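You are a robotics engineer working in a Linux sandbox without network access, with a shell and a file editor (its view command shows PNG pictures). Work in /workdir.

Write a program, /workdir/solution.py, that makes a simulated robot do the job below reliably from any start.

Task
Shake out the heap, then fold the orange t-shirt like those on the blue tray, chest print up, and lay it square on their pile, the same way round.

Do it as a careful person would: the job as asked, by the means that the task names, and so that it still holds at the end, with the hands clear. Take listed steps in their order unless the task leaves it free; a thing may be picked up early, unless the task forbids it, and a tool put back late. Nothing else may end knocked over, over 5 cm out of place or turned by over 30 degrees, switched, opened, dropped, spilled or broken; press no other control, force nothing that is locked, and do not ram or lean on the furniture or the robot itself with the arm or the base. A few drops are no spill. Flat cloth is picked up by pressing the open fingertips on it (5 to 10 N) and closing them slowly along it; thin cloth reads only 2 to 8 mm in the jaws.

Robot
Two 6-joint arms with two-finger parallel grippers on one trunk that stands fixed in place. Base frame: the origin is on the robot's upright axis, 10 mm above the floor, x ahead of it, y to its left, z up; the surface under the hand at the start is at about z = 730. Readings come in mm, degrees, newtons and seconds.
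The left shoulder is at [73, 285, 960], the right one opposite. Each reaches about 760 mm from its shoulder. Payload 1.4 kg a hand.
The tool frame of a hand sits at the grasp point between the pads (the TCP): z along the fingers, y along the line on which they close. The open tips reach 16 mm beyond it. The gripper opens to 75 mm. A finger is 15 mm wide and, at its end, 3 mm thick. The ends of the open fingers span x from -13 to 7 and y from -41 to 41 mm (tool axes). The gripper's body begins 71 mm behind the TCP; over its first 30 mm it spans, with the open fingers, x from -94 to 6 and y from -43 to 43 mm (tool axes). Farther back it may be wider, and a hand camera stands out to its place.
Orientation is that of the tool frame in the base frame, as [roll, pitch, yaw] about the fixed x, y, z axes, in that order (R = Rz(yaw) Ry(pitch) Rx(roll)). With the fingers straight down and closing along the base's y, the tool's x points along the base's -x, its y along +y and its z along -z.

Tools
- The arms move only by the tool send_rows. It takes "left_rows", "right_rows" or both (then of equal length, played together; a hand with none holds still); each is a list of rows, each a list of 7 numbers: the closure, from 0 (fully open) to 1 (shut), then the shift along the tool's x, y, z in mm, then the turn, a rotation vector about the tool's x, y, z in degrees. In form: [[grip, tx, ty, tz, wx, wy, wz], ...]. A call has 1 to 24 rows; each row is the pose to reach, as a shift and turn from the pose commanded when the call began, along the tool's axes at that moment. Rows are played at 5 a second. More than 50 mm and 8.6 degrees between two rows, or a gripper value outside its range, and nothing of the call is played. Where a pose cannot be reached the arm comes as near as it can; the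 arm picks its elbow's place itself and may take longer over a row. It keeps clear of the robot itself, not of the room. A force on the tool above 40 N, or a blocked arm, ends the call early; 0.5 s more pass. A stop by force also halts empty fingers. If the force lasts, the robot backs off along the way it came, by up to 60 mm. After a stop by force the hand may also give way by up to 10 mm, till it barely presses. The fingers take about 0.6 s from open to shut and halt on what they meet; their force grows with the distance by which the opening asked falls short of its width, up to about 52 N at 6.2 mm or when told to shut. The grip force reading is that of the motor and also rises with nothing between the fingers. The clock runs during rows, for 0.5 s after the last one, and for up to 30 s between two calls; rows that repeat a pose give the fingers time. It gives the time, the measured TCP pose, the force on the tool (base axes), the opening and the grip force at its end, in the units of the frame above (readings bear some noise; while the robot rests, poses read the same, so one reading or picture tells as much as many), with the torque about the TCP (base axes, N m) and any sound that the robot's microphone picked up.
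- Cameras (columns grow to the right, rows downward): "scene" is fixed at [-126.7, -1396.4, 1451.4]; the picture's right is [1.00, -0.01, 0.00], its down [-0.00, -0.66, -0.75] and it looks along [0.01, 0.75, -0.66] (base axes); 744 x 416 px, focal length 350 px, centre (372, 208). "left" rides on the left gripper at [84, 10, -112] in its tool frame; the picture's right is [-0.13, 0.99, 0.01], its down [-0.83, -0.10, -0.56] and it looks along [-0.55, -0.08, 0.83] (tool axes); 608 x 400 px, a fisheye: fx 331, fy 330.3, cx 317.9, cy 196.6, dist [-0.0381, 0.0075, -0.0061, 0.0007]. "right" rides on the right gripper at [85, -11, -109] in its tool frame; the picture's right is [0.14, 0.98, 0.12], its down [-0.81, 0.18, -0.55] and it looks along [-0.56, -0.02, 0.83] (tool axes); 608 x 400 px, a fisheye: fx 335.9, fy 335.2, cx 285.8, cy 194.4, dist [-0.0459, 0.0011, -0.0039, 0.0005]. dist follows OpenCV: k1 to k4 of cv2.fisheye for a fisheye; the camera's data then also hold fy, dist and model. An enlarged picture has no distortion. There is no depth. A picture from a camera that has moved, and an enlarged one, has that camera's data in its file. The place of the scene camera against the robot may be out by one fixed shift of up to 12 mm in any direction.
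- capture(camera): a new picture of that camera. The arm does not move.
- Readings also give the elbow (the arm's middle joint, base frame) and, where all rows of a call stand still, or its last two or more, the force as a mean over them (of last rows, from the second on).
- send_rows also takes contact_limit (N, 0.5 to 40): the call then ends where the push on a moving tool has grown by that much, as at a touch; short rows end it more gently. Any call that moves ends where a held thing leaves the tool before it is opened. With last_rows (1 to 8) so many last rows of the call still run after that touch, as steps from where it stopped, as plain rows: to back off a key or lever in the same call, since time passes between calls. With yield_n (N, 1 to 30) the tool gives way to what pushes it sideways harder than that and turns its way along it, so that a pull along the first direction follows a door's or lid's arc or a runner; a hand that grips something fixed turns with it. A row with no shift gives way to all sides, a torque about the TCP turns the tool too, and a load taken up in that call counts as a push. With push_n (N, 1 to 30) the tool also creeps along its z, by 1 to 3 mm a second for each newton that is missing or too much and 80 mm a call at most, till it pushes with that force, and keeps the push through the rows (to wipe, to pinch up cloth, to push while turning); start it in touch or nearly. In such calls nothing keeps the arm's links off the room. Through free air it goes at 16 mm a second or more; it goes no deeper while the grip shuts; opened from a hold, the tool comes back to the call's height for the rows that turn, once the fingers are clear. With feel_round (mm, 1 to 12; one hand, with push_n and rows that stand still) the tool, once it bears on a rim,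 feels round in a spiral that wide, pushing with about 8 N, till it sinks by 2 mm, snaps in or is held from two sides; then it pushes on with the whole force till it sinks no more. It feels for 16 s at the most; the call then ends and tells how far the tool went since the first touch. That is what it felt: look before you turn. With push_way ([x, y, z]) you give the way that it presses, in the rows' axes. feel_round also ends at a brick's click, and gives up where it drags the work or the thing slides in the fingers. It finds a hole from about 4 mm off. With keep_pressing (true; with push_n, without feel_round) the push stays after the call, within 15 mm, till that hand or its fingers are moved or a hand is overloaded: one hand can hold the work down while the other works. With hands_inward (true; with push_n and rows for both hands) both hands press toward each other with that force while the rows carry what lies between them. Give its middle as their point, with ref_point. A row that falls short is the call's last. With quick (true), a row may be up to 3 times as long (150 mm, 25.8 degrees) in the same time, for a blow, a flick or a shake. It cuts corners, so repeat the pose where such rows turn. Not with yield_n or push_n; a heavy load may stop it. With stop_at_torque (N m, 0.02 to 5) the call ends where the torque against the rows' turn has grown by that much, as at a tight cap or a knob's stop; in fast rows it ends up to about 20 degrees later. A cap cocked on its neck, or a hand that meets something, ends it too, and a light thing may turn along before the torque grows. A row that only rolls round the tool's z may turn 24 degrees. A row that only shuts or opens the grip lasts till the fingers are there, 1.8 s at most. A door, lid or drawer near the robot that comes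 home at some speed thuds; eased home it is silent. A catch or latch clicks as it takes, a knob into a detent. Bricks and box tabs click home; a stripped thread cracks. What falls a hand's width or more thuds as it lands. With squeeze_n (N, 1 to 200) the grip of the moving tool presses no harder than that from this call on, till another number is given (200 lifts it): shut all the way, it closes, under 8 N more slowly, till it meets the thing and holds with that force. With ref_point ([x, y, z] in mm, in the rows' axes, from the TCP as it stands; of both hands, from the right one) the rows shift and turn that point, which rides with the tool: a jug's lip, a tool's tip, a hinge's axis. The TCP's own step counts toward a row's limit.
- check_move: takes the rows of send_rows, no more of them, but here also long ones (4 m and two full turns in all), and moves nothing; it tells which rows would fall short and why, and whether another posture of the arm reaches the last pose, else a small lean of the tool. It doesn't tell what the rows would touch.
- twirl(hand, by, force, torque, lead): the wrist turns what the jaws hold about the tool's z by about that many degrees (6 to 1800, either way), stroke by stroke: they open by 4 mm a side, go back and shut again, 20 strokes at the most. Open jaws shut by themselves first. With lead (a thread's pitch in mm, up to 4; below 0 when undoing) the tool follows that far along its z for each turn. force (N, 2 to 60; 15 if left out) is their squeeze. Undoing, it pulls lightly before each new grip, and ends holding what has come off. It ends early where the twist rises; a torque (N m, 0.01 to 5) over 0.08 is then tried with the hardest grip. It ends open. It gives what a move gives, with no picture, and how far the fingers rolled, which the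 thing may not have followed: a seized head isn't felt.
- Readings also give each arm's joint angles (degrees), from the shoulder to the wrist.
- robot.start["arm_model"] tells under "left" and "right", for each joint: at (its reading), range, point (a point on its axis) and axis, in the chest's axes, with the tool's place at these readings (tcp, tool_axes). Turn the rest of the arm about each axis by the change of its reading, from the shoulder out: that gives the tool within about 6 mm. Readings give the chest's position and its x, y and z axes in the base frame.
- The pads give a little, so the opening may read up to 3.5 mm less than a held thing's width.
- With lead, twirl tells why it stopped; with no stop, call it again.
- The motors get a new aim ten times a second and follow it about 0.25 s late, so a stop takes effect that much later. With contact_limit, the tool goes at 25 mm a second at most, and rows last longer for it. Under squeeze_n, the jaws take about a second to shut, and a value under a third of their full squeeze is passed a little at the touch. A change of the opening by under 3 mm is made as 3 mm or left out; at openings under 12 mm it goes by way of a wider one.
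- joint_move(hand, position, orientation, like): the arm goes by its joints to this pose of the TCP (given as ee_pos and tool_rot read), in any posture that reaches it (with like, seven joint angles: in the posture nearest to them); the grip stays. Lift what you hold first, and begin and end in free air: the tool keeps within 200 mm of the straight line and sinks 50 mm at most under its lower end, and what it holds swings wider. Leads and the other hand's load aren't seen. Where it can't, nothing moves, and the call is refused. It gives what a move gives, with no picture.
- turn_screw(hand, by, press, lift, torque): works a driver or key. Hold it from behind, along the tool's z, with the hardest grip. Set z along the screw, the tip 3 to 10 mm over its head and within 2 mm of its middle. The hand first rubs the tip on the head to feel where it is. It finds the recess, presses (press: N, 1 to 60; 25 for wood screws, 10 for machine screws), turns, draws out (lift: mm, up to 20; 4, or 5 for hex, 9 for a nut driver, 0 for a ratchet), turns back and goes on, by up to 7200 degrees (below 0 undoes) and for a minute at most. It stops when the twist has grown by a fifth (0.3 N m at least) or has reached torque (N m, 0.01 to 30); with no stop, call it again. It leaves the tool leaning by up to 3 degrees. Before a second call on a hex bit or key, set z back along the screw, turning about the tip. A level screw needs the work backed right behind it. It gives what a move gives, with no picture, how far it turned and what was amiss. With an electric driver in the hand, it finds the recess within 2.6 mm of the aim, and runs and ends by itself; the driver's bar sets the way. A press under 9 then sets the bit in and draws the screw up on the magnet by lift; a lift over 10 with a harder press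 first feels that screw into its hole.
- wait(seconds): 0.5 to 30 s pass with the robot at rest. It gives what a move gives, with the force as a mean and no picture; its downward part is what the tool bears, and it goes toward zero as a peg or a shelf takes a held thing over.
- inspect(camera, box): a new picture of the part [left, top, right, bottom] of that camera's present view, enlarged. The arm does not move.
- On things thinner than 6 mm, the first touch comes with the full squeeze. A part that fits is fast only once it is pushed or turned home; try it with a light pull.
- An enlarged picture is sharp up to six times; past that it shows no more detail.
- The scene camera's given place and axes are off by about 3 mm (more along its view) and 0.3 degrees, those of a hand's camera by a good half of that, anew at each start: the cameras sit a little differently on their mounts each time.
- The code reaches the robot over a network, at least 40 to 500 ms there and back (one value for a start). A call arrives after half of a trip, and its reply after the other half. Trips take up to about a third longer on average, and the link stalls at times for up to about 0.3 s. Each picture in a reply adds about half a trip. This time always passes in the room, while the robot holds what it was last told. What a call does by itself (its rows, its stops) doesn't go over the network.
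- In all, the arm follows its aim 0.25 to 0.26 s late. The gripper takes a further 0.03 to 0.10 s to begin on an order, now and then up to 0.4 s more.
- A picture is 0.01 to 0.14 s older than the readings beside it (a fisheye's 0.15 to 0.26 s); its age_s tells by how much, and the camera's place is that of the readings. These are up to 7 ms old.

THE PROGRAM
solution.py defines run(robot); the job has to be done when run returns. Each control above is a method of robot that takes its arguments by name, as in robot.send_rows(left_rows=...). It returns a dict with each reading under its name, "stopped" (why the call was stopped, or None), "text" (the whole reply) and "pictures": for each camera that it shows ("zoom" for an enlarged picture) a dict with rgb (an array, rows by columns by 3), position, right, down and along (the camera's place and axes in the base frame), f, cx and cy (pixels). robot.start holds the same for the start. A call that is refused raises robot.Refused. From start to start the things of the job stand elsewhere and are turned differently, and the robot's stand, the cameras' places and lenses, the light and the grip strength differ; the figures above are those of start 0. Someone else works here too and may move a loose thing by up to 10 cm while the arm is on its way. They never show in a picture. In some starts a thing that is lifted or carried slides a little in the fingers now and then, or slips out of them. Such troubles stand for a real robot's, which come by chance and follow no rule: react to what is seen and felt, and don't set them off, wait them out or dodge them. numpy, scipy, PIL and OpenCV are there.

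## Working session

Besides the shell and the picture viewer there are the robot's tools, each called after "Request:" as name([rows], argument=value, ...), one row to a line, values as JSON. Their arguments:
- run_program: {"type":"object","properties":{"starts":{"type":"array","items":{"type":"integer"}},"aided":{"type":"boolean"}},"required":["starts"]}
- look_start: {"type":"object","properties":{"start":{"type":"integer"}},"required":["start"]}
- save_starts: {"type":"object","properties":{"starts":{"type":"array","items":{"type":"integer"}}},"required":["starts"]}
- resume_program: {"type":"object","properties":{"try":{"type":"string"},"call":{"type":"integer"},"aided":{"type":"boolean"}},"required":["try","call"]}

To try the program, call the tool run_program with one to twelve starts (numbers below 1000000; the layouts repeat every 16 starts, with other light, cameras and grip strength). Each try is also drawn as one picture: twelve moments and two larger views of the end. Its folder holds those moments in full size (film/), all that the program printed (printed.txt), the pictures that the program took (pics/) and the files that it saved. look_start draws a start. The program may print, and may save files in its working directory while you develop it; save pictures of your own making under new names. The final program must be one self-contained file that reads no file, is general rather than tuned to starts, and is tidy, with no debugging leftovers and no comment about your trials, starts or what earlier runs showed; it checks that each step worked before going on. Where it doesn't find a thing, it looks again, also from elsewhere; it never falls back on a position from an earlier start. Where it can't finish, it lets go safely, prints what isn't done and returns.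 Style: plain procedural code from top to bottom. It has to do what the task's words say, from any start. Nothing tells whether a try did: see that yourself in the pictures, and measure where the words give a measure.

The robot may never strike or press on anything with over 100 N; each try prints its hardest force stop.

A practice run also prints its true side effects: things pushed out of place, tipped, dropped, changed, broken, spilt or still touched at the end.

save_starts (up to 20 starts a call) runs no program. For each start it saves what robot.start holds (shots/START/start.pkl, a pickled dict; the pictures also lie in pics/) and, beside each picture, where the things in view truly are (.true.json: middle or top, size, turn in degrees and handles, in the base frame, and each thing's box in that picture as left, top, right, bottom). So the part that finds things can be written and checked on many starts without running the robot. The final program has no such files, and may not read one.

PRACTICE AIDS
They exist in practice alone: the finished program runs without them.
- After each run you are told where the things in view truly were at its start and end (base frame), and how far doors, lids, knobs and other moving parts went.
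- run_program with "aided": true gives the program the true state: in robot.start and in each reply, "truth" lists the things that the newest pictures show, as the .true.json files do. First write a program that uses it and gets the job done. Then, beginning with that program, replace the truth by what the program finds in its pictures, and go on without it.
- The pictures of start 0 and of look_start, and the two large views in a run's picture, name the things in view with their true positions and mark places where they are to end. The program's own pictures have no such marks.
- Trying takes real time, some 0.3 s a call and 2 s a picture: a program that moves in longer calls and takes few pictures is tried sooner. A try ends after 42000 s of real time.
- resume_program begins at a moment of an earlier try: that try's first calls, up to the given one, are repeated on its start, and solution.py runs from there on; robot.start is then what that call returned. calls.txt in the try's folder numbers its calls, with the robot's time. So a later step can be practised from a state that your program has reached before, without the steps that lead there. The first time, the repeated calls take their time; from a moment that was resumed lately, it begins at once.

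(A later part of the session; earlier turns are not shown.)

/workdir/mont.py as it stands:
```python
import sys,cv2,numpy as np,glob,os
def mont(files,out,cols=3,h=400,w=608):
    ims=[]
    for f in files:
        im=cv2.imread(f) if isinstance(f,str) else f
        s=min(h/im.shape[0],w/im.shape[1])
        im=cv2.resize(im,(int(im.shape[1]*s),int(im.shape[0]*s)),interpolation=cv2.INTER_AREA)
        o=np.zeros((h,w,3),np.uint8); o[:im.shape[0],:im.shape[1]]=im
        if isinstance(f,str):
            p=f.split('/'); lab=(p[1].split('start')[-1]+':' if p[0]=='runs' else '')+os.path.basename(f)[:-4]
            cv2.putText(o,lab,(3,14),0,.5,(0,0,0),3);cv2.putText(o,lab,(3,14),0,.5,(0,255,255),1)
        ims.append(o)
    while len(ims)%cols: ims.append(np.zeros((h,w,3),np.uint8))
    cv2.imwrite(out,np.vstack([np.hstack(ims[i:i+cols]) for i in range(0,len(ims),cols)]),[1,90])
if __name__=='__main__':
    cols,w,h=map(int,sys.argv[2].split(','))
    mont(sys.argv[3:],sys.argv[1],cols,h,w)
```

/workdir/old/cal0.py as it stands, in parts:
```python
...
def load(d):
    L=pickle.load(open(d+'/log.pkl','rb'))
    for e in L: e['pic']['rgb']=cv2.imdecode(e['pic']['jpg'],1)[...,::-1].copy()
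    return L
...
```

```bash
cd /workdir && cat src/a_arm.py
```

```text
import numpy as np
import cv2
from scipy import ndimage
from scipy.spatial.transform import Rotation

HANDS = ("left", "right")
MIRROR = np.array([-1, 1, 1, 1, -1, -1])

# Arm geometry in mm and degrees, joint stiffness in N m per radian.
FOOT = {"left": np.array([60.0, 300.0, 960.0]), "right": np.array([60.0, -300.0, 960.0])}
SHOULDER, UPPER, FORE, FORE_BEND, WRIST, FINGER, TCP_OFFSET = 20.0, 264.0, 252.2, 13.77, 74.1, 166.2, 44.3
Q_MIN = np.array([-140.0, -88.0, 20.0, -88.0, -88.0, -118.0])
Q_MAX = np.array([140.0, 118.0, 165.0, 88.0, 88.0, 118.0])
STIFFNESS = np.array([80.0, 80.0, 80.0, 10.0, 10.0, 10.0])
LINK_MASS = np.array([0.0, 1.3, 0.9, 0.45, 0.35, 0.6])
TIP = np.array([3.0, 0.0, 16.0])
HAND_CORNERS = np.array([[102, 0, -95], [102, 0, -128], [-94, 60, -71], [-94, -60, -71], [6, 60, -71], [6, -60, -71]], float)
HAND_BALLS = np.array([[-5, 0, -10, 28], [-35, 0, -55, 45], [-44, 30, -95, 52], [-44, -30, -95, 52], [-60, 0, -165, 60],
                       [84, 0, -110, 28], [30, 0, -115, 20]], float)
FINGERS_DOWN = np.diag([-1.0, 1.0, -1.0])


class Trouble(Exception):
    """A step could not be carried out as planned."""


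# ---------------------------------------------------------------- geometry

def unit(v):
    v = np.asarray(v, float)
    return v / np.maximum(np.linalg.norm(v, axis=-1, keepdims=True), 1e-9)


def length(v):
    return np.linalg.norm(v, axis=-1)


def heading(v):
    return np.degrees(np.arctan2(v[..., 1], v[..., 0]))


def direction(degrees):
    return np.stack([np.cos(np.radians(degrees)), np.sin(np.radians(degrees))], -1)


def wrap(degrees, period=360.0):
    return (degrees + period / 2) % period - period / 2


def turn(axis, degrees):
    """Rotation matrices about the axis x (0), y (1) or z (2)."""
    a = np.radians(np.asarray(degrees, float))
    i, j = (axis + 1) % 3, (axis + 2) % 3
    R = np.zeros(a.shape + (3, 3))
    R[..., axis, axis] = 1
    R[..., i, i] = R[..., j, j] = np.cos(a)
    R[..., j, i] = np.sin(a)
    R[..., i, j] = -np.sin(a)
    return R


def attitude(yaw, tilt, roll=0.0):
    """Tool axes with the fingers leaning by tilt from straight down toward the heading yaw."""
    return turn(2, yaw) @ turn(1, -np.asarray(tilt, float)) @ FINGERS_DOWN @ turn(2, roll)


def forward(hand, q):
    """TCP position, tool axes, and a point on and the direction of each joint axis."""
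    A = turn(2, q[0])
    lean = np.cumsum(q[1:4]) - [0, FORE_BEND, 0]
    links = (A @ turn(1, lean))[:, :, 2] * [[UPPER], [FORE], [WRIST]]
    points = FOOT[hand] + np.cumsum([np.zeros(3), SHOULDER * A[:, 0], *links, np.zeros(3)], 0)
    B = A @ turn(1, lean[2])
    R = B @ turn(0, -q[4]) @ turn(2, q[5])
    axes = np.array([A[:, 2], A[:, 1], A[:, 1], A[:, 1], -B[:, 0], R[:, 2]])
    return points[5] + R @ [TCP_OFFSET, 0, FINGER], R, points, axes


def inverse(hand, p, R):
    """Joint angles for TCP poses; beyond the arm's length the elbow's angle falls below its range."""
    w = p - R @ [TCP_OFFSET, 0, FINGER] - FOOT[hand]
    q1 = heading(w)
    local = turn(2, -q1) @ R
    q5 = np.degrees(np.arcsin(np.clip(local[..., 1, 2], -1, 1)))
    lean = wrap(np.degrees(np.arctan2(local[..., 0, 2], local[..., 2, 2])) - 110) + 110
    r = length(w[..., :2]) - SHOULDER - WRIST * np.sin(np.radians(lean))
    h = w[..., 2] - WRIST * np.cos(np.radians(lean))
    span = np.hypot(r, h)
    bend = np.arccos(np.clip((span ** 2 - UPPER ** 2 - FORE ** 2) / (2 * UPPER * FORE), -1, 1))
    q2 = np.degrees(np.arctan2(r, h) - np.arctan2(FORE * np.sin(bend), UPPER + FORE * np.cos(bend)))
    q3 = np.degrees(bend) + FORE_BEND - np.maximum(span - UPPER - FORE, 0)
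    q6 = heading((turn(0, q5) @ turn(1, -lean) @ local)[..., :, 0])
    return np.stack([q1, q2, q3, lean - q2 - q3, q5, q6], -1)


def gravity_torque(R, points, axes):
    middles = np.array([points[0], points[1:3].mean(0), points[2:4].mean(0), points[4] + 40 * axes[4],
                        points[4] + 30 * R[:, 2], points[4] + R @ [5, 0, 85]])
    weights = np.outer(LINK_MASS, [0, 0, -9.81e-3])
    moments = np.cross(middles[None] - points[:, None], weights[None]) * np.triu(np.ones((6, 6)))[..., None]
    return (moments.sum(1) * axes).sum(1)


def joint_error(errors, torque):
    """True minus read joint angles: offsets, sag under gravity, and play in the wrist."""
    return errors[:6] + errors[6:12] * torque + np.eye(6)[4] * errors[12] * np.tanh(torque[4] / 0.05)


def foot_turn(errors):
    return turn(0, errors[16]) @ turn(1, errors[17])


def true_pose(rig, hand, q):
    """Where the fingertips and the tool's axes truly are when the motors read q."""
    errors = rig["errors"][hand]
    p, R = forward(hand, q + joint_error(errors, gravity_torque(*forward(hand, q)[1:])))[:2]
    T = foot_turn(errors)
    return FOOT[hand] + errors[13:16] + T @ (p + R @ TIP - FOOT[hand]), T @ R


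def true_joints(rig, hand, tip, R):
    errors = rig["errors"][hand]
    T = foot_turn(errors)
    return inverse(hand, (tip - R @ TIP - FOOT[hand] - errors[13:16]) @ T + FOOT[hand], T.T @ R)


def motor_joints(rig, hand, tip, R, force=(0.0, 0.0, 0.0)):
    """The angles to command so that the fingertips are at tip and exert this force."""
    q = true_joints(rig, hand, np.asarray(tip, float), R)
    p, R, points, axes = forward(hand, q)
    torque = np.cross(axes, p + R @ TIP - points) @ force / 1000
    q = q - joint_error(rig["errors"][hand], gravity_torque(R, points, axes)) + np.degrees(torque / STIFFNESS)
    return np.clip(q, Q_MIN + 0.5, Q_MAX - 0.5)


def leeway(rig, hand, tip, R):
    """The least distance to a joint's limit (degrees) or of the hand's body to the table (mm)."""
    q = true_joints(rig, hand, tip, R) - rig["errors"][hand][:6]
    body = tip[..., 2] + (R[..., 2, :] @ (HAND_CORNERS - TIP).T).min(-1) - rig["table_z"] - 6
    return np.minimum(np.minimum(q - Q_MIN, Q_MAX - q).min(-1), body)


def arm_balls(hand, q):
    p, R, points, _ = forward(hand, q)
    arm = np.linspace(points[2], points[3], 4)
    return np.vstack([p + HAND_BALLS[:, :3] @ R.T, arm]), np.r_[HAND_BALLS[:, 3], 55, 40, 40, 50]


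def gap_between_arms(q_left, q_right):
    (a, ra), (b, rb) = arm_balls("left", q_left), arm_balls("right", q_right)
    return (length(a[:, None] - b[None]) - ra[:, None] - rb[None]).min()


# ---------------------------------------------------------------- moving

def read_pose(reply, hand):
    R = Rotation.from_euler("xyz", reply[hand + "_tool_rot"], degrees=True).as_matrix()
    return np.array(reply[hand + "_ee_pos"], float), R


def read_joints(rig, hand):
    return inverse(hand, *read_pose(rig["reply"], hand))


def fingertips(rig, hand):
    return true_pose(rig, hand, read_joints(rig, hand))[0]


def step_size(hand, a, b):
    """The step between two sets of joint angles, as a share of the longest ordinary row."""
    (pa, Ra), (pb, Rb) = forward(hand, a)[:2], forward(hand, b)[:2]
    return max(length(pa - pb) / 49, np.degrees(Rotation.from_matrix(Ra.T @ Rb).magnitude()) / 8.4)


def play(rig, plans):
    """Plays rows of six joint angles and a closure, for one hand or both."""
    count = max(len(plan) for plan in plans.values())
    plans = {hand: np.array([rig["aim"][hand], *plan, *[plan[-1]] * (count - len(plan))]) for hand, plan in plans.items()}
    sizes = [max(step_size(hand, plan[i], plan[i + 1]) for hand, plan in plans.items()) for i in range(count)]
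    times = np.concatenate([np.linspace(i, i + 1, int(size / 2.9 * (1 if size < 2.9 else 1.2)) + 2)[1:] for i, size in enumerate(sizes)])
    for first in range(0, len(times), 24):
        rows = {}
        for hand, plan in plans.items():
            p0, R0 = forward(hand, rig["aim"][hand])[:2]
            rows[hand + "_rows"] = []
            for row in np.stack([np.interp(times[first:first + 24], range(count + 1), column) for column in plan.T], 1):
                p, R = forward(hand, row)[:2]
                spin = Rotation.from_matrix(R0.T @ R).as_rotvec(degrees=True)
                rows[hand + "_rows"].append(np.r_[np.clip(row[6], 0, 1), (p - p0) @ R0, spin].tolist())
                rig["aim"][hand] = row
        rig["reply"] = rig["robot"].send_rows(quick=bool(max(sizes) > 1), **rows)
        astray = [hand for hand in plans if np.abs(read_joints(rig, hand) - rig["aim"][hand][:6]).max() > 25]
        if rig["reply"]["stopped"] or astray:
            for hand in plans:
                rig["aim"][hand] = np.r_[read_joints(rig, hand), rig["aim"][hand][6]]
            raise Trouble(f"a move ended early ({rig['reply']['stopped'] or 'it fell short'})")


def joint_path(hand, start, goal, pace=1.6):
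    steps = np.linspace(start[:6], goal[:6], 9)
    count = int(8 * max(step_size(hand, a, b) for a, b in zip(steps, steps[1:])) / pace) + 1
    count = max(count, int(np.abs(goal[:6] - start[:6]).max() / 20) + 1)
    return [np.r_[q, goal[6]] for q in np.linspace(start[:6], goal[:6], count + 1)[1:]]


def go(rig, goals, rest=0):
    """Moves the joints straight to their goals (six angles and a closure for each hand)."""
    plans = {hand: joint_path(hand, rig["aim"][hand], np.asarray(goal, float)) for hand, goal in goals.items()}
    play(rig, {hand: plan + plan[-1:] * rest for hand, plan in plans.items()})


YAWS, TILTS = np.meshgrid(np.arange(-170.0, 171, 5), np.arange(-40.0, 131, 5), indexing="ij")


def plan_attitudes(rig, hand, tips, start, wish=None, rolls=None):
    """Yaw and tilt for each point of a path, so that all are in reach and the wrist turns little.

    wish gives a yaw, a tilt and their two weights for each point. Also returns the least leeway."""
    tips = np.asarray(tips, float)
    rolls = np.zeros(len(tips)) if rolls is None else rolls
    effort = np.arange(-5, 6) ** 2 * 0.25
    kernel = effort[:, None] + effort[None]
    totals = []
    for i, tip in enumerate(tips):
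        room = leeway(rig, hand, tip, attitude(YAWS, TILTS, rolls[i]))
        cost = 0.1 * np.maximum(12 - room, 0) ** 2 + 200 * (room < 1) + 0.003 * np.maximum(TILTS - 85, 0) ** 2
        if wish is not None:
            cost = cost + wish[i][2] * (YAWS - wish[i][0]) ** 2 + wish[i][3] * (TILTS - wish[i][1]) ** 2
        if totals:
            cost = cost + ndimage.grey_erosion(totals[-1], structure=-kernel, mode="nearest")
        else:
            cost = cost + 0.01 * ((YAWS - start[0]) ** 2 + (TILTS - start[1]) ** 2)
        totals.append(cost)
    chosen = []
    for cost in totals[::-1]:
        if chosen:
            cost = cost + 0.01 * ((YAWS - chosen[-1][0]) ** 2 + (TILTS - chosen[-1][1]) ** 2)
        best = np.argmin(cost)
        chosen.append((YAWS.flat[best], TILTS.flat[best]))
    chosen = np.array(chosen[::-1])
    smooth = ndimage.convolve1d(chosen, [0.25, 0.5, 0.25], axis=0, mode="nearest")
    fits = leeway(rig, hand, tips, attitude(*smooth.T, rolls)) > 3
    chosen[:-1][fits[:-1]] = smooth[:-1][fits[:-1]]
    return chosen, leeway(rig, hand, tips, attitude(*chosen.T, rolls)).min()
```

```bash
cd /workdir && cat src/b_see.py
```

```text
# ---------------------------------------------------------------- cameras

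# Postures of the right arm for looking; the left arm takes their mirror images.
SURVEY = np.array([[0, -10, 88, 85, 0, 0], [0, 0, 65, 86, -20, -100], [15, 15, 50, 86, 10, -100], [-10, 25, 50, 80, 0, -90],
                   [15, 35, 55, 80, 0, -45], [10, 40, 50, 50, 10, -20], [-20, 15, 90, 60, 0, 30], [-20, 15, 50, 86, 0, 90],
                   [5, 15, 50, 86, 0, 100], [0, 0, 65, 86, 20, 100]], float)
# The view from above: x at its top, y at its left, mm a pixel, rows and columns.
MAP_X, MAP_Y, MAP_MM, MAP_SHAPE = 1100.0, 720.0, 2.0, (520, 740)
# Expected size of an arm's errors: joint offsets, sag, play, shift and lean of its foot, turn and shift of its camera.
ARM_GUESS = np.r_[np.zeros(6), 0, 0.06, 0.03, 0.35, 0, 0, 0.2, 0, 0, 0, 0, -0.4, np.zeros(6)]
ARM_SPREAD = np.r_[0.5, 0.6, 0.6, 3, 2, 2.5, 0.01, 0.05, 0.05, 0.5, 0.7, 0.01, 0.3, 14, 8, 5, 0.3, 0.4, 0.2, 0.2, 0.2, 2, 2, 2]


def project(cam, points):
    """Pixels of points in the base frame."""
    d = np.asarray(points, float) - cam["position"]
    x, y, z = d @ cam["right"], d @ cam["down"], d @ cam["along"]
    if cam.get("model") == "fisheye":
        r = np.hypot(x, y) + 1e-9
        t = np.minimum(np.arctan2(r, z), 1.5)
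        scale = t * np.polyval([*cam["dist"][::-1], 1], t * t) / r
    else:
        scale = 1 / np.maximum(z, 1e-3)
    return np.stack([cam["cx"] + cam["f"] * x * scale, cam["cy"] + cam.get("fy", cam["f"]) * y * scale], -1)


def sample(image, pixels, how=cv2.INTER_LINEAR):
    return cv2.remap(image, np.clip(pixels, -9, 9999).astype(np.float32), None, how)


def orangeness(rgb):
    level = rgb.astype(np.float32) + 4
    rest = level[..., 1:].mean(-1)
    return (level[..., 0] - rest) / (level[..., 0] + rest)


def take_view(rig, hand, box=None):
    """A picture of a hand's camera, with the arm's posture and the pixels that its shut fingers leave free."""
    if box is None:
        cam = rig["robot"].capture(camera=hand)["pictures"][hand]
    else:
        cam = rig["robot"].inspect(camera=hand, box=[int(v) for v in box])["pictures"]["zoom"]
    p, R = read_pose(rig["reply"], hand)
    free = np.ones(cam["rgb"].shape[:2], np.uint8)
    for part in ([[8, -5, 22], [8, 5, 22], [8, 38, -71], [8, -38, -71]], [[10, -62, -62], [10, 62, -62], [10, 62, -150], [10, -62, -150]]):
        corners = p + np.array(part, float) @ R.T
        rim = np.vstack([np.linspace(a, b, 12) for a, b in zip(corners, np.roll(corners, -1, 0))])
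        cv2.fillPoly(free, [np.clip(project(cam, rim), -9999, 9999).astype(np.int32)], 0)
    if box is None:
        v, u = np.indices(free.shape)
        free[np.hypot(u - cam["cx"], v - cam["cy"]) > 0.98 * cam["f"]] = 0
    free[[0, 1, -2, -1]] = free[:, [0, 1, -2, -1]] = 0
    q = read_joints(rig, hand)
    return {"hand": hand, "cam": cam, "q": q, "read": (p, R), "torque": gravity_torque(*forward(hand, q)[1:]), "free": free}


def true_camera(view, errors):
    """The camera's data corrected for the arm's errors."""
    hand, cam, (p0, R0) = view["hand"], dict(view["cam"]), view["read"]
    p, R = forward(hand, view["q"] + joint_error(errors, view["torque"]))[:2]
    T = foot_turn(errors)
    cam["turn"] = T @ R @ turn(0, errors[18]) @ turn(1, errors[19]) @ turn(2, errors[20]) @ R0.T
    cam["position"] = FOOT[hand] + errors[13:16] + T @ (p - FOOT[hand] + R @ ((cam["position"] - p0) @ R0 + errors[21:24]))
    for axis in ("right", "down", "along"):
        cam[axis] = cam["turn"] @ cam[axis]
    return cam


def to_map(xy):
    xy = np.asarray(xy, float)
    return np.stack([MAP_Y - xy[..., 1], MAP_X - xy[..., 0]], -1) / MAP_MM


def from_map(pixels):
    pixels = np.asarray(pixels, float) * MAP_MM
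    return np.stack([MAP_X - pixels[..., 1], MAP_Y - pixels[..., 0]], -1)


def at_height(xy, z):
    xy = np.asarray(xy, float)[..., :2]
    return np.concatenate([xy, np.broadcast_to(z, xy.shape[:-1])[..., None]], -1)


MAP_POINTS = from_map(np.stack(np.indices(MAP_SHAPE)[::-1], -1))


def map_polygon(corners):
    return cv2.fillPoly(np.zeros(MAP_SHAPE, np.uint8), [np.round(to_map(corners)).astype(np.int32)], 1) > 0


def grow(mask, mm):
    """Widens a mask of the view from above by so many mm, or narrows it."""
    if mm < 0:
        return ~grow(~mask, -mm)
    return cv2.distanceTransform((~mask).astype(np.uint8), cv2.DIST_L2, 5) * MAP_MM <= mm


def largest_blob(mask):
    labels, count = ndimage.label(mask)
    return labels == 1 + np.argmax(np.bincount(labels.ravel(), minlength=2)[1:]) if count else mask


# ---------------------------------------------------------------- calibration on the table's and the tray's edges

def room_corners(room):
    near, far, right, left, yaw, z, _, tray_x, tray_y, tray_yaw, tray_width, tray_length, rim = room
    table = np.array([[near, right, z], [near, left, z], [far, left, z], [far, right, z]]) @ turn(2, yaw).T
    tray = np.array([[-1, -1, 0], [-1, 1, 0], [1, 1, 0], [1, -1, 0]]) * [tray_length / 2, tray_width / 2, 0]
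    return table, tray @ turn(2, tray_yaw).T + [tray_x, tray_y, z + rim]


def room_lines(room):
    """The table's three free edges, the foot and top of its upstand, and the tray's four rims."""
    table, tray = room_corners(room)
    ends = np.vstack([table, table + [0, 0, room[6]], tray])
    return ends[[[0, 1], [1, 2], [3, 0], [2, 3], [6, 7], [8, 9], [9, 10], [10, 11], [11, 8]]]


def find_line(view, cam, kind, ends, window):
    """Two viewing rays on the straight edge that lies within so many pixels of where it is expected."""
    first, last = unit(ends - cam["position"])
    normal = unit(np.cross(last, first))
    span = np.arccos(first @ last)
    angles = np.arange(0.06 * span, 0.94 * span, 1 / cam["f"])
    along = np.outer(np.cos(angles), first) + np.outer(np.sin(angles), np.cross(first, normal))
    if len(along) < 45:
        return None
    seen = np.flatnonzero(sample(view["free"], project(cam, cam["position"] + along)[None], cv2.INTER_NEAREST))
    if len(seen) < 45:
        return None
    along = along[seen[0]:seen[-1] + 1]
    bins = min(24, len(along) // 8)
    along = along[:len(along) // bins * bins]
    across = np.arange(-window - 2, window + 3)
    pixels = project(cam, cam["position"] + along + across[:, None, None] / cam["f"] * normal)
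    usable = sample(view["free" if kind > 4 else "bare"], pixels, cv2.INTER_NEAREST)
    slope = (np.gradient(sample(view["log"], pixels), axis=0) * usable[..., None]).reshape(len(across), bins, -1, 3).mean(2)
    if kind < 3:
        edge = np.sqrt(slope.mean(-1) ** 2 + 4 * slope.var(-1)) / 0.02
    elif kind < 5:
        edge = slope.mean(-1) / (0.1 if kind == 4 else -0.1)
    else:
        outside = np.roll(sample(view["bare"], pixels, cv2.INTER_NEAREST), -3, 0).reshape(len(across), bins, -1).mean(2)
        edge = slope @ [10, 14, -20] * outside
    edge = np.maximum(edge, 0) / (1 + np.abs(edge))
    shifts = np.arange(-window, window + 0.01, max(0.25, window / 30))
    shares = (np.arange(bins) + 0.5) / bins
    score = sum(np.interp(shifts[:, None] * (1 - s) + shifts * s, across, edge[:, j]) for j, s in enumerate(shares))
    score *= len(along) / len(seen) / bins
    i, j = np.unravel_index(np.argmax(score * (1 - 0.15 * (shifts[:, None] ** 2 + shifts ** 2) / max(window, 12) ** 2)), score.shape)
    if score[i, j] < 0.2:
        return None
    return unit(along[[0, -1]] + np.outer(shifts[[i, j]] / cam["f"], normal)) @ cam["turn"]


def line_misses(values, found):
    """How far, in pixels, the edges found lie from those of the model, and how far the model moves the hands."""
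    lines, misses = room_lines(values[:13]), []
    errors = dict(zip(HANDS, values[13:].reshape(2, -1)))
    for view, kinds, rays in found:
        cam = true_camera(view, errors[view["hand"]])
        normals = unit(np.cross(lines[kinds, 0] - cam["position"], lines[kinds, 1] - cam["position"]))
        misses.append(cam["f"] * (rays @ cam["turn"].T * normals).sum(1))
    upright = np.array([0.0, 0, 100, 80, 0, 0])
    for hand in HANDS:
        p, R = forward(hand, upright)[:2]
        misses.append((true_pose({"errors": errors}, hand, upright)[0] - p - R @ TIP) / 7)
    return np.concatenate(misses)


def find_tray(views, z):
    """Middle, yaw, width and length of the blue rim round something orange, or None."""
    guesses = []
    for view in views:
        pixels = project(view["cam"], at_height(MAP_POINTS, z + 10))
        rgb, free = sample(view["cam"]["rgb"], pixels), sample(view["free"], pixels, cv2.INTER_NEAREST) > 0
        level = np.log(cv2.blur(rgb, (3, 3)) + 6.0)
        blueness, cloth = level @ [-0.6, -0.4, 1.0], orangeness(rgb) > 0.2
        near_cloth = grow(cloth, 70) & ~cloth & free
        if near_cloth.sum() < 500:
            continue
        blue = (blueness > np.percentile(blueness[near_cloth], 30) + 0.3) & grow(cloth, 45) & free & ~cloth
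        labels, _ = ndimage.label(grow(grow(grow(blue | cloth, 6), -24), 18))
        votes = np.bincount(labels[blue], minlength=2)[1:]
        blob = labels == 1 + np.argmax(votes)
        if votes.max() < 300:
            continue
        middle, sides, angle = cv2.minAreaRect(MAP_POINTS[blob].astype(np.float32))
        yaw = wrap(angle + (0 if sides[0] > sides[1] else 90), 180)
        hidden = (grow(blob, 12) & ~blob & ~free).sum() / max((grow(blob, 12) & ~blob).sum(), 1)
        if hidden < 0.3 and 1.1 < max(sides) / min(sides) < 1.5 and length(view["cam"]["position"][:2] - middle) < 450:
            guesses.append([*middle, yaw, min(sides), max(sides)])
    return np.median(guesses, 0) if guesses else None


def calibrate(rig, views):
    """Fits the table, the tray and both arms' errors to the edges in the views; tells whether they fit."""
    tray = find_tray(views, 735.0)
    if tray is None:
        return False
    for view in views:
        view["log"] = np.log(cv2.GaussianBlur(view["cam"]["rgb"].astype(np.float32), (0, 0), 0.7) + 25)
        view["bare"] = view["free"] * cv2.erode((orangeness(view["cam"]["rgb"]) < 0.15).astype(np.uint8), np.ones((5, 5)))
    guess = np.r_[240, 1045, -600, 600, 0, 735, 70, tray, 10, ARM_GUESS, ARM_GUESS]
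    spread = np.r_[30, 30, 30, 30, 5, 15, 10, 30, 30, 5, 20, 20, 2, ARM_SPREAD, ARM_SPREAD]
    values = guess.copy()
    for window in (45, 40, 30, 16, 8, 5, 3):
        found = []
        for view in views:
            cam = true_camera(view, values[13:].reshape(2, -1)[HANDS.index(view["hand"])])
            lines = [(kind, find_line(view, cam, kind, ends, window)) for kind, ends in enumerate(room_lines(values[:13]))]
            lines = [line for line in lines if line[1] is not None]
            if lines:
                found.append((view, np.repeat([kind for kind, _ in lines], 2), np.vstack([rays for _, rays in lines])))
        misses = line_misses(values, found)
        J = np.stack([(line_misses(values + 0.01 * nudge, found) - misses) / 0.01 for nudge in np.diag(spread)], 1)
        step = np.zeros(len(values))
        for _ in range(15):
            weights = np.r_[1 / (max(window / 8, 0.6) ** 2 + (misses + J @ step)[:-6] ** 2), np.ones(6)]
            step = np.linalg.solve(J.T * weights @ J + np.eye(len(values)), -J.T @ (weights * misses) - (values - guess) / spread)
        values += step * spread
    misses = np.abs(line_misses(values, found))
    rig["errors"] = dict(zip(HANDS, values[13:].reshape(2, -1)))
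    table, tray = room_corners(values[:13])
    rig.update(room=values[:13], table=table[:, :2], tray=tray[:, :2], table_z=values[5], table_yaw=values[4])
    rig["fit"] = (len(misses), np.median(misses), (misses < 1).sum())
    return (misses < 1).sum() > 6 * len(views)


def survey(rig):
    """Looks at the table from many postures and calibrates on it."""
    for nudge in (0, 8, -8):
        views = []
        for q in SURVEY + [-abs(nudge), 0, 0, 0, nudge, 0]:
            go(rig, {"left": np.r_[q * MIRROR, 1], "right": np.r_[q, 1]}, rest=1)
            views += [take_view(rig, hand) for hand in HANDS]
        if calibrate(rig, views):
            return views
    raise Trouble("the table and the blue tray were not found")
```

View /workdir/start0/pics/000_scene.png

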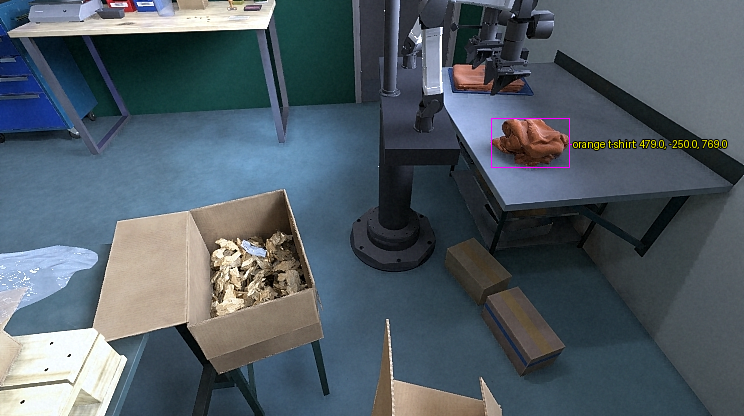

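```bash
cd /workdir && ls runs/003_start0 runs/003_start0/* | head -60; cat runs/003_start0/calls.txt; ls runs/004_start1 runs/004_start1/pics | head -70; cat t3.py; cat old/dev.py | head -120; ls old
```

```text
runs/003_start0/calls.txt
runs/003_start0/film.png
runs/003_start0/printed.txt
runs/003_start0/solution.py

runs/003_start0:
calls.txt
film
film.png
pics
printed.txt
solution.py

runs/003_start0/film:
00_0s.png
01_6s.png
02_7s.png
03_12s.png
04_13s.png
05_19s.png
06_25s.png
07_27s.png
08_31s.png
09_37s.png
10_40s.png
11_41s.png

runs/003_start0/pics:
000_left.json
000_left.png
000_right.json
000_right.png
000_scene.json
000_scene.png
002_left.json
002_left.png
003_right.json
003_right.png
004_zoom.json
004_zoom.png
005_zoom.json
005_zoom.png
008_left.json
008_left.png
009_right.json
009_right.png
010_scene.json
010_scene.png
014_left.json
014_left.png
015_right.json
015_right.png
016_scene.json
016_scene.png
022_right.json
022_right.png
024_scene.json
024_scene.png
025_left.json
025_left.png
1 2.2 s send_rows
2 2.3 s capture
3 2.5 s capture
4 2.7 s inspect
5 2.9 s inspect
6 6.2 s send_rows
7 6.3 s capture
8 6.5 s capture
9 6.6 s capture
10 12.2 s send_rows
11 13.0 s send_rows
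12 13.1 s capture
13 13.3 s capture
14 13.5 s capture
15 17.4 s send_rows
16 19.2 s send_rows
17 24.9 s send_rows
18 25.0 s capture
19 27.2 s send_rows
20 27.4 s capture
21 27.6 s capture
22 30.4 s send_rows
23 30.6 s capture
24 30.7 s capture
25 34.4 s wait
26 37.3 s send_rows
27 39.1 s send_rows
28 40.3 s send_rows
29 40.4 s capture
runs/004_start1:
calls.txt
film
film.png
log.pkl
pics
printed.txt
solution.py

runs/004_start1/pics:
000_left.json
000_left.png
000_right.json
000_right.png
000_scene.json
000_scene.png
001_left.json
001_left.png
002_right.json
002_right.png
004_left.json
004_left.png
005_right.json
005_right.png
008_left.json
008_left.png
009_right.json
009_right.png
011_left.json
011_left.png
012_right.json
012_right.png
014_left.json
014_left.png
015_right.json
015_right.png
018_left.json
018_left.png
019_right.json
019_right.png
021_left.json
021_left.png
022_right.json
022_right.png
025_left.json
025_left.png
026_right.json
026_right.png
028_left.json
028_left.png
029_right.json
029_right.png
031_left.json
031_left.png
032_right.json
032_right.png
035_left.json
035_left.png
036_right.json
036_right.png
037_scene.json
037_scene.png
import sys,pickle,time
from solution import *
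np.set_printoptions(precision=1,suppress=True,linewidth=200)
class Fake:
    def capture(s,camera): return {'pictures':{camera:s.pic}}
for s in map(int,sys.argv[1:]):
    L=pickle.load(open(f'runs/004_start{s}/log.pkl','rb'))
    rig={'robot':Fake()};V=[]
    for e in L[2:-1]:
        e['pic']['rgb']=cv2.imdecode(e['pic']['jpg'],1)[...,::-1].copy()
        rig['robot'].pic=e['pic'];rig['reply']=e['read'];V.append(take_view(rig,e['cam']))
    tray=[t for e in L for t in (e['truth'] or []) if t['name']=='shirt tray'][0]
    t=time.time();g=find_tray(V,735);ok=calibrate(rig,V)
    print(s,ok,np.array(rig['fit']),round(time.time()-t),g,rig['room'],'T',tray['centre'][:2],tray['yaw']+90,tray['foot_top_z'][0])
    del rig['robot']; pickle.dump(rig,open(f'v/rig{s}.pkl','wb'))
    R=attitude(20,30);q=motor_joints(rig,'right',[600,-100,740],R);p,R2=true_pose(rig,'right',q); assert length(p-[600,-100,740])<1.5 and abs(R-R2).max()<.01,(p,q)

import os, pickle
S = {"cmd": {}, "grip": {"left": 0.0, "right": 0.0}}

def pose_of(r, h):
    return np.array(r[h + "_ee_pos"], float), Rot.from_euler("xyz", r[h + "_tool_rot"], degrees=True).as_matrix()

def play(robot, paths, **kw):
    n = max(len(v) for v in paths.values())
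    for a in range(0, n, 24):
        args = {}
        ends = {}
        for h, path in paths.items():
            p0, R0 = S["cmd"][h]
            rows = []
            for i in range(a, min(n, a + 24)):
                p, R, g = path[min(i, len(path) - 1)]
                rows.append([float(g), *map(float, R0.T @ (p - p0)), *map(float, Rot.from_matrix(R0.T @ R).as_rotvec(degrees=True))])
            args[h + "_rows"] = rows
            ends[h] = (p, R, g)
        t = time.time()
        r = robot.send_rows(**args, **kw)
        for h, (p, R, g) in ends.items():
            S["cmd"][h] = (p, R); S["grip"][h] = g
            pm, Rm = pose_of(r, h)
            print(f"{r['clock']:.1f} wall {time.time()-t:.1f} n{len(rows)}", h, np.round(p), "err", np.round(pm - p, 1), np.round(Rot.from_matrix(Rm @ R.T).as_rotvec(degrees=True), 1), r[h + "_ft_force"], r[h + "_grip_width"], r[h + "_grasp_force"], r["stopped"], list(r.get("pictures", {})))
        S["last"] = r
        if r["stopped"]:
            print(r["text"])
            break
    return r

def line(h, p, R, g=None, step=45, ang=8, start=None):
    p0, R0 = start or S["cmd"][h]
    g = S["grip"][h] if g is None else g
    p = np.asarray(p, float)
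    w = Rot.from_matrix(R0.T @ R).as_rotvec(degrees=True)
    n = int(max(1, np.ceil(np.linalg.norm(p - p0) / step), np.ceil(np.linalg.norm(w) / ang)))
    return [(p0 + (p - p0) * k / n, R0 @ Rot.from_rotvec(w * k / n, degrees=True).as_matrix(), g) for k in range(1, n + 1)]

def jpath(h, q, g=None):
    q0 = ik(h, *S["cmd"][h])[0]
    q = np.array(q, float)
    g = S["grip"][h] if g is None else g
    for n in range(1, 200):
        P = [fk(h, q0 + (q - q0) * k / n) for k in range(n + 1)]
        if all(np.linalg.norm(a[0] - b[0]) < 48 and Rot.from_matrix(a[1].T @ b[1]).magnitude() < np.radians(8.3) for a, b in zip(P, P[1:])):
            return [(p, R, g) for p, R in P[1:]]

DOWN = np.diag([-1.0, 1.0, -1.0])


LOG = []
def snap(robot, cam, box=None, tag=""):
    r = robot.capture(camera=cam) if box is None else robot.inspect(camera=cam, box=[int(v) for v in box])
    c = list(r["pictures"].values())[0]
    LOG.append(dict(cam=cam, tag=tag, pic=c, truth=r.get("truth"), read={k: v for k, v in S["last"].items() if k not in ("pictures", "text")}))
    return r

def dump():
    for e in LOG:
        if "rgb" in e["pic"]:
            e["pic"] = dict(e["pic"]); e["pic"]["jpg"] = cv2.imencode(".png", e["pic"].pop("rgb")[..., ::-1])[1]
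    pickle.dump(LOG, open("log.pkl", "wb"))
base.py
cal0.py
cal1.py
dev.py
e1.py
e2.py
t1.py
t2.py
```

```bash
cd /workdir && cat shots/0/pics/*scene.true.json | head -150; ls shots/0/pics
```

```text
{"time_s": 0.0, "things": [{"name": "orange t-shirt", "centre": [479.0, -250.0, 769.0], "corners": [[432.0, -351.0, 739.0], [590.0, -295.0, 782.0], [542.0, -130.0, 739.0], [352.0, -186.0, 740.0]], "top_z": 846.0, "own_corners": [[434.0, -151.0, 739.0], [470.0, -196.0, 732.0], [372.0, -171.0, 738.0], [547.0, -155.0, 731.0]], "lies_open": 0.13, "neck": [469.0, -351.0, 735.0], "box": [491, 118, 569, 167]}]}000_left.json
000_left.png
000_left.true.json
000_right.json
000_right.png
000_right.true.json
000_scene.json
000_scene.png
000_scene.true.json
```

View /workdir/runs/003_start0/film.png

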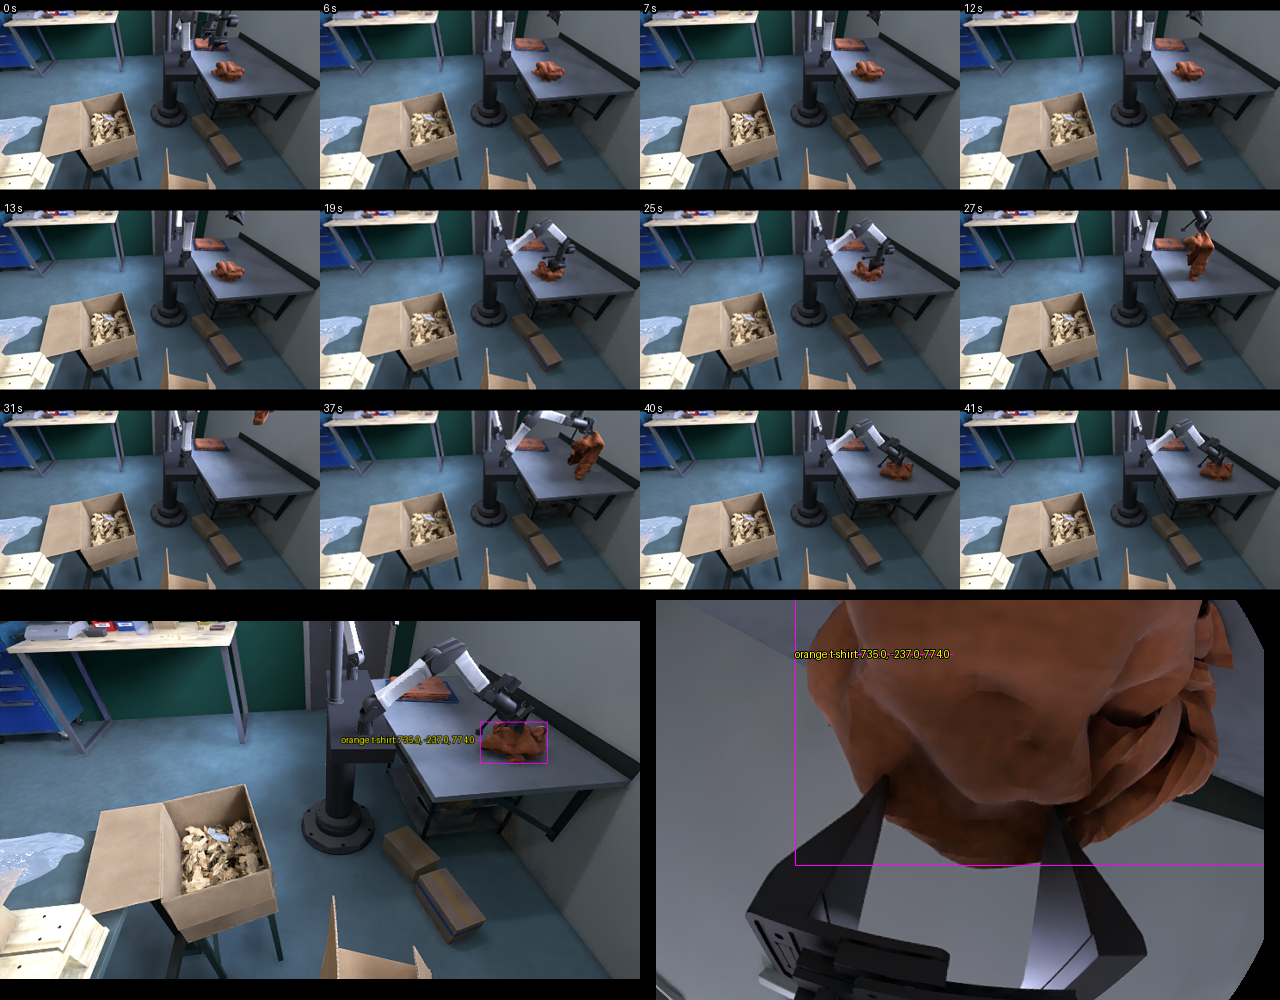

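```bash
cd /workdir && python3 mont.py v/m.jpg 2,608,608 runs/003_start0/pics/004_zoom.png runs/003_start0/pics/005_zoom.png; python3 - <<'E'
import pickle
L=pickle.load(open('runs/004_start1/log.pkl','rb'))
for e in L[:8]:
    print(e['cam'],e['truth'])
print(L[3]['read'])
E
```

```text
left [{'name': 'orange t-shirt', 'centre': [434.0, -290.0, 774.0], 'corners': [[480.0, -410.0, 769.0], [570.0, -183.0, 753.0], [382.0, -182.0, 739.0], [336.0, -380.0, 746.0]], 'top_z': 881.0, 'own_corners': [[516.0, -186.0, 735.0], [496.0, -222.0, 735.0], [382.0, -182.0, 739.0], [437.0, -193.0, 735.0]], 'lies_open': 0.15, 'neck': [401.0, -361.0, 760.0]}]
right [{'name': 'orange t-shirt', 'centre': [434.0, -290.0, 774.0], 'corners': [[480.0, -410.0, 769.0], [570.0, -183.0, 753.0], [382.0, -182.0, 739.0], [336.0, -380.0, 746.0]], 'top_z': 881.0, 'own_corners': [[516.0, -186.0, 735.0], [496.0, -222.0, 735.0], [382.0, -182.0, 739.0], [437.0, -193.0, 735.0]], 'lies_open': 0.15, 'neck': [401.0, -361.0, 760.0]}]
left [{'name': 'orange t-shirt', 'centre': [434.0, -290.0, 774.0], 'corners': [[480.0, -410.0, 769.0], [570.0, -183.0, 753.0], [382.0, -182.0, 739.0], [336.0, -380.0, 746.0]], 'top_z': 881.0, 'own_corners': [[516.0, -186.0, 735.0], [496.0, -222.0, 735.0], [382.0, -182.0, 739.0], [437.0, -193.0, 735.0]], 'lies_open': 0.15, 'neck': [401.0, -361.0, 760.0]}, {'name': 'folded orange t-shirt', 'centre': [512.0, 351.0, 766.0], 'corners': [[373.0, 170.0, 766.0], [696.0, 281.0, 770.0], [603.0, 525.0, 773.0], [322.0, 441.0, 773.0]], 'top_z': 776.0}, {'name': 'folded orange t-shirt', 'centre': [509.0, 343.0, 747.0], 'corners': [[362.0, 171.0, 747.0], [688.0, 266.0, 751.0], [606.0, 512.0, 755.0], [306.0, 413.0, 748.0]], 'top_z': 757.0}, {'name': 'shirt tray', 'centre': [514.0, 347.0, 740.0], 'size':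 [315.0, 395.0, 12.0], 'yaw': -76.0, 'tilt': 0, 'foot_top_z': [734.0, 746.0]}]
right [{'name': 'orange t-shirt', 'centre': [434.0, -290.0, 774.0], 'corners': [[480.0, -410.0, 769.0], [570.0, -183.0, 753.0], [382.0, -182.0, 739.0], [336.0, -380.0, 746.0]], 'top_z': 881.0, 'own_corners': [[516.0, -186.0, 735.0], [496.0, -222.0, 735.0], [382.0, -182.0, 739.0], [437.0, -193.0, 735.0]], 'lies_open': 0.15, 'neck': [401.0, -361.0, 760.0]}, {'name': 'folded orange t-shirt', 'centre': [512.0, 351.0, 766.0], 'corners': [[373.0, 170.0, 766.0], [696.0, 281.0, 770.0], [603.0, 525.0, 773.0], [322.0, 441.0, 773.0]], 'top_z': 776.0}, {'name': 'folded orange t-shirt', 'centre': [509.0, 343.0, 747.0], 'corners': [[362.0, 171.0, 747.0], [688.0, 266.0, 751.0], [606.0, 512.0, 755.0], [306.0, 413.0, 748.0]], 'top_z': 757.0}, {'name': 'shirt tray', 'centre': [514.0, 347.0, 740.0], 'size': [315.0, 395.0, 12.0], 'yaw': -76.0, 'tilt': 0, 'foot_top_z': [734.0, 746.0]}]
left [{'name': 'orange t-shirt', 'centre': [434.0, -290.0, 774.0], 'corners': [[480.0, -410.0, 769.0], [570.0, -183.0, 753.0], [382.0, -182.0, 739.0], [336.0, -380.0, 746.0]], 'top_z': 881.0, 'own_corners': [[516.0, -186.0, 735.0], [496.0, -222.0, 735.0], [382.0, -182.0, 739.0], [437.0, -193.0, 735.0]], 'lies_open': 0.15, 'neck': [401.0, -361.0, 760.0]}, {'name': 'folded orange t-shirt', 'centre': [512.0, 351.0, 766.0], 'corners': [[373.0, 170.0, 766.0], [696.0, 281.0, 770.0], [603.0, 525.0, 773.0], [322.0, 441.0, 773.0]], 'top_z': 776.0}]
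right [{'name': 'orange t-shirt', 'centre': [434.0, -290.0, 774.0], 'corners': [[480.0, -410.0, 769.0], [570.0, -183.0, 753.0], [382.0, -182.0, 739.0], [336.0, -380.0, 746.0]], 'top_z': 881.0, 'own_corners': [[516.0, -186.0, 735.0], [496.0, -222.0, 735.0], [382.0, -182.0, 739.0], [437.0, -193.0, 735.0]], 'lies_open': 0.15, 'neck': [401.0, -361.0, 760.0]}, {'name': 'folded orange t-shirt', 'centre': [512.0, 351.0, 766.0], 'corners': [[373.0, 170.0, 766.0], [696.0, 281.0, 770.0], [603.0, 525.0, 773.0], [322.0, 441.0, 773.0]], 'top_z': 776.0}]
left [{'name': 'orange t-shirt', 'centre': [434.0, -290.0, 774.0], 'corners': [[480.0, -410.0, 769.0], [570.0, -183.0, 753.0], [382.0, -182.0, 739.0], [336.0, -380.0, 746.0]], 'top_z': 881.0, 'own_corners': [[516.0, -186.0, 735.0], [496.0, -222.0, 735.0], [382.0, -182.0, 739.0], [437.0, -193.0, 735.0]], 'lies_open': 0.15, 'neck': [401.0, -361.0, 760.0]}, {'name': 'folded orange t-shirt', 'centre': [512.0, 351.0, 766.0], 'corners': [[373.0, 170.0, 766.0], [696.0, 281.0, 770.0], [603.0, 525.0, 773.0], [322.0, 441.0, 773.0]], 'top_z': 776.0}, {'name': 'folded orange t-shirt', 'centre': [509.0, 343.0, 747.0], 'corners': [[362.0, 171.0, 747.0], [688.0, 266.0, 751.0], [606.0, 512.0, 755.0], [306.0, 413.0, 748.0]], 'top_z': 757.0}, {'name': 'shirt tray', 'centre': [514.0, 347.0, 740.0], 'size': [315.0, 395.0, 12.0], 'yaw': -76.0, 'tilt': 0, 'foot_top_z': [734.0, 746.0]}]
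right [{'name': 'orange t-shirt', 'centre': [434.0, -290.0, 774.0], 'corners': [[480.0, -410.0, 769.0], [570.0, -183.0, 753.0], [382.0, -182.0, 739.0], [336.0, -380.0, 746.0]], 'top_z': 881.0, 'own_corners': [[516.0, -186.0, 735.0], [496.0, -222.0, 735.0], [382.0, -182.0, 739.0], [437.0, -193.0, 735.0]], 'lies_open': 0.15, 'neck': [401.0, -361.0, 760.0]}, {'name': 'folded orange t-shirt', 'centre': [512.0, 351.0, 766.0], 'corners': [[373.0, 170.0, 766.0], [696.0, 281.0, 770.0], [603.0, 525.0, 773.0], [322.0, 441.0, 773.0]], 'top_z': 776.0}, {'name': 'folded orange t-shirt', 'centre': [509.0, 343.0, 747.0], 'corners': [[362.0, 171.0, 747.0], [688.0, 266.0, 751.0], [606.0, 512.0, 755.0], [306.0, 413.0, 748.0]], 'top_z': 757.0}, {'name': 'shirt tray', 'centre': [514.0, 347.0, 740.0], 'size': [315.0, 395.0, 12.0], 'yaw': -76.0, 'tilt': 0, 'foot_top_z': [734.0, 746.0]}]
{'stopped': None, 'clock': 2.6, 'left_ee_pos': [289.0, 300.0, 1086.1], 'left_tool_rot': [-179.9, 16.4, 180.0], 'left_ft_force': [2.4, -0.4, 2.1], 'left_torque': [0.01, 0.05, 0.04], 'left_grip_width': 0.0, 'left_grasp_force': 39.5, 'left_joint angles': [-0.1, -9.7, 0.0, 87.9, 85.4, 89.9, -0.1], 'left_elbow': [36.0, 300.1, 1220.0], 'right_ee_pos': [287.9, -299.1, 1084.3], 'right_tool_rot': [179.8, 16.3, -179.9], 'right_ft_force': [0.6, 0.3, -0.2], 'right_torque': [-0.01, 0.0, 0.01], 'right_grip_width': 0.0, 'right_grasp_force': 36.2, 'right_joint angles': [0.0, -10.0, 0.0, 88.6, 85.0, 89.8, 0.0], 'right_elbow': [34.0, -300.0, 1220.2], "left joints allow a turn about the tool's z of": [130.0, -130.0], "right joints allow a turn about the tool's z of": [130.0, -130.0], 'chest position': [0.1, -0.1, 960.0], 'chest axes': [[1.0, 0.0, 0.0], [0.0, 1.0, 0.0], [0.0, 0.0, 1.0]], 'truth': [{'name': 'orange t-shirt', 'centre':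 [434.0, -290.0, 774.0], 'corners': [[480.0, -410.0, 769.0], [570.0, -183.0, 753.0], [382.0, -182.0, 739.0], [336.0, -380.0, 746.0]], 'top_z': 881.0, 'own_corners': [[516.0, -186.0, 735.0], [496.0, -222.0, 735.0], [382.0, -182.0, 739.0], [437.0, -193.0, 735.0]], 'lies_open': 0.15, 'neck': [401.0, -361.0, 760.0]}, {'name': 'folded orange t-shirt', 'centre': [512.0, 351.0, 766.0], 'corners': [[373.0, 170.0, 766.0], [696.0, 281.0, 770.0], [603.0, 525.0, 773.0], [322.0, 441.0, 773.0]], 'top_z': 776.0}, {'name': 'folded orange t-shirt', 'centre': [509.0, 343.0, 747.0], 'corners': [[362.0, 171.0, 747.0], [688.0, 266.0, 751.0], [606.0, 512.0, 755.0], [306.0, 413.0, 748.0]], 'top_z': 757.0}, {'name': 'shirt tray', 'centre': [514.0, 347.0, 740.0], 'size': [315.0, 395.0, 12.0], 'yaw': -76.0, 'tilt': 0, 'foot_top_z': [734.0, 746.0]}]}
```

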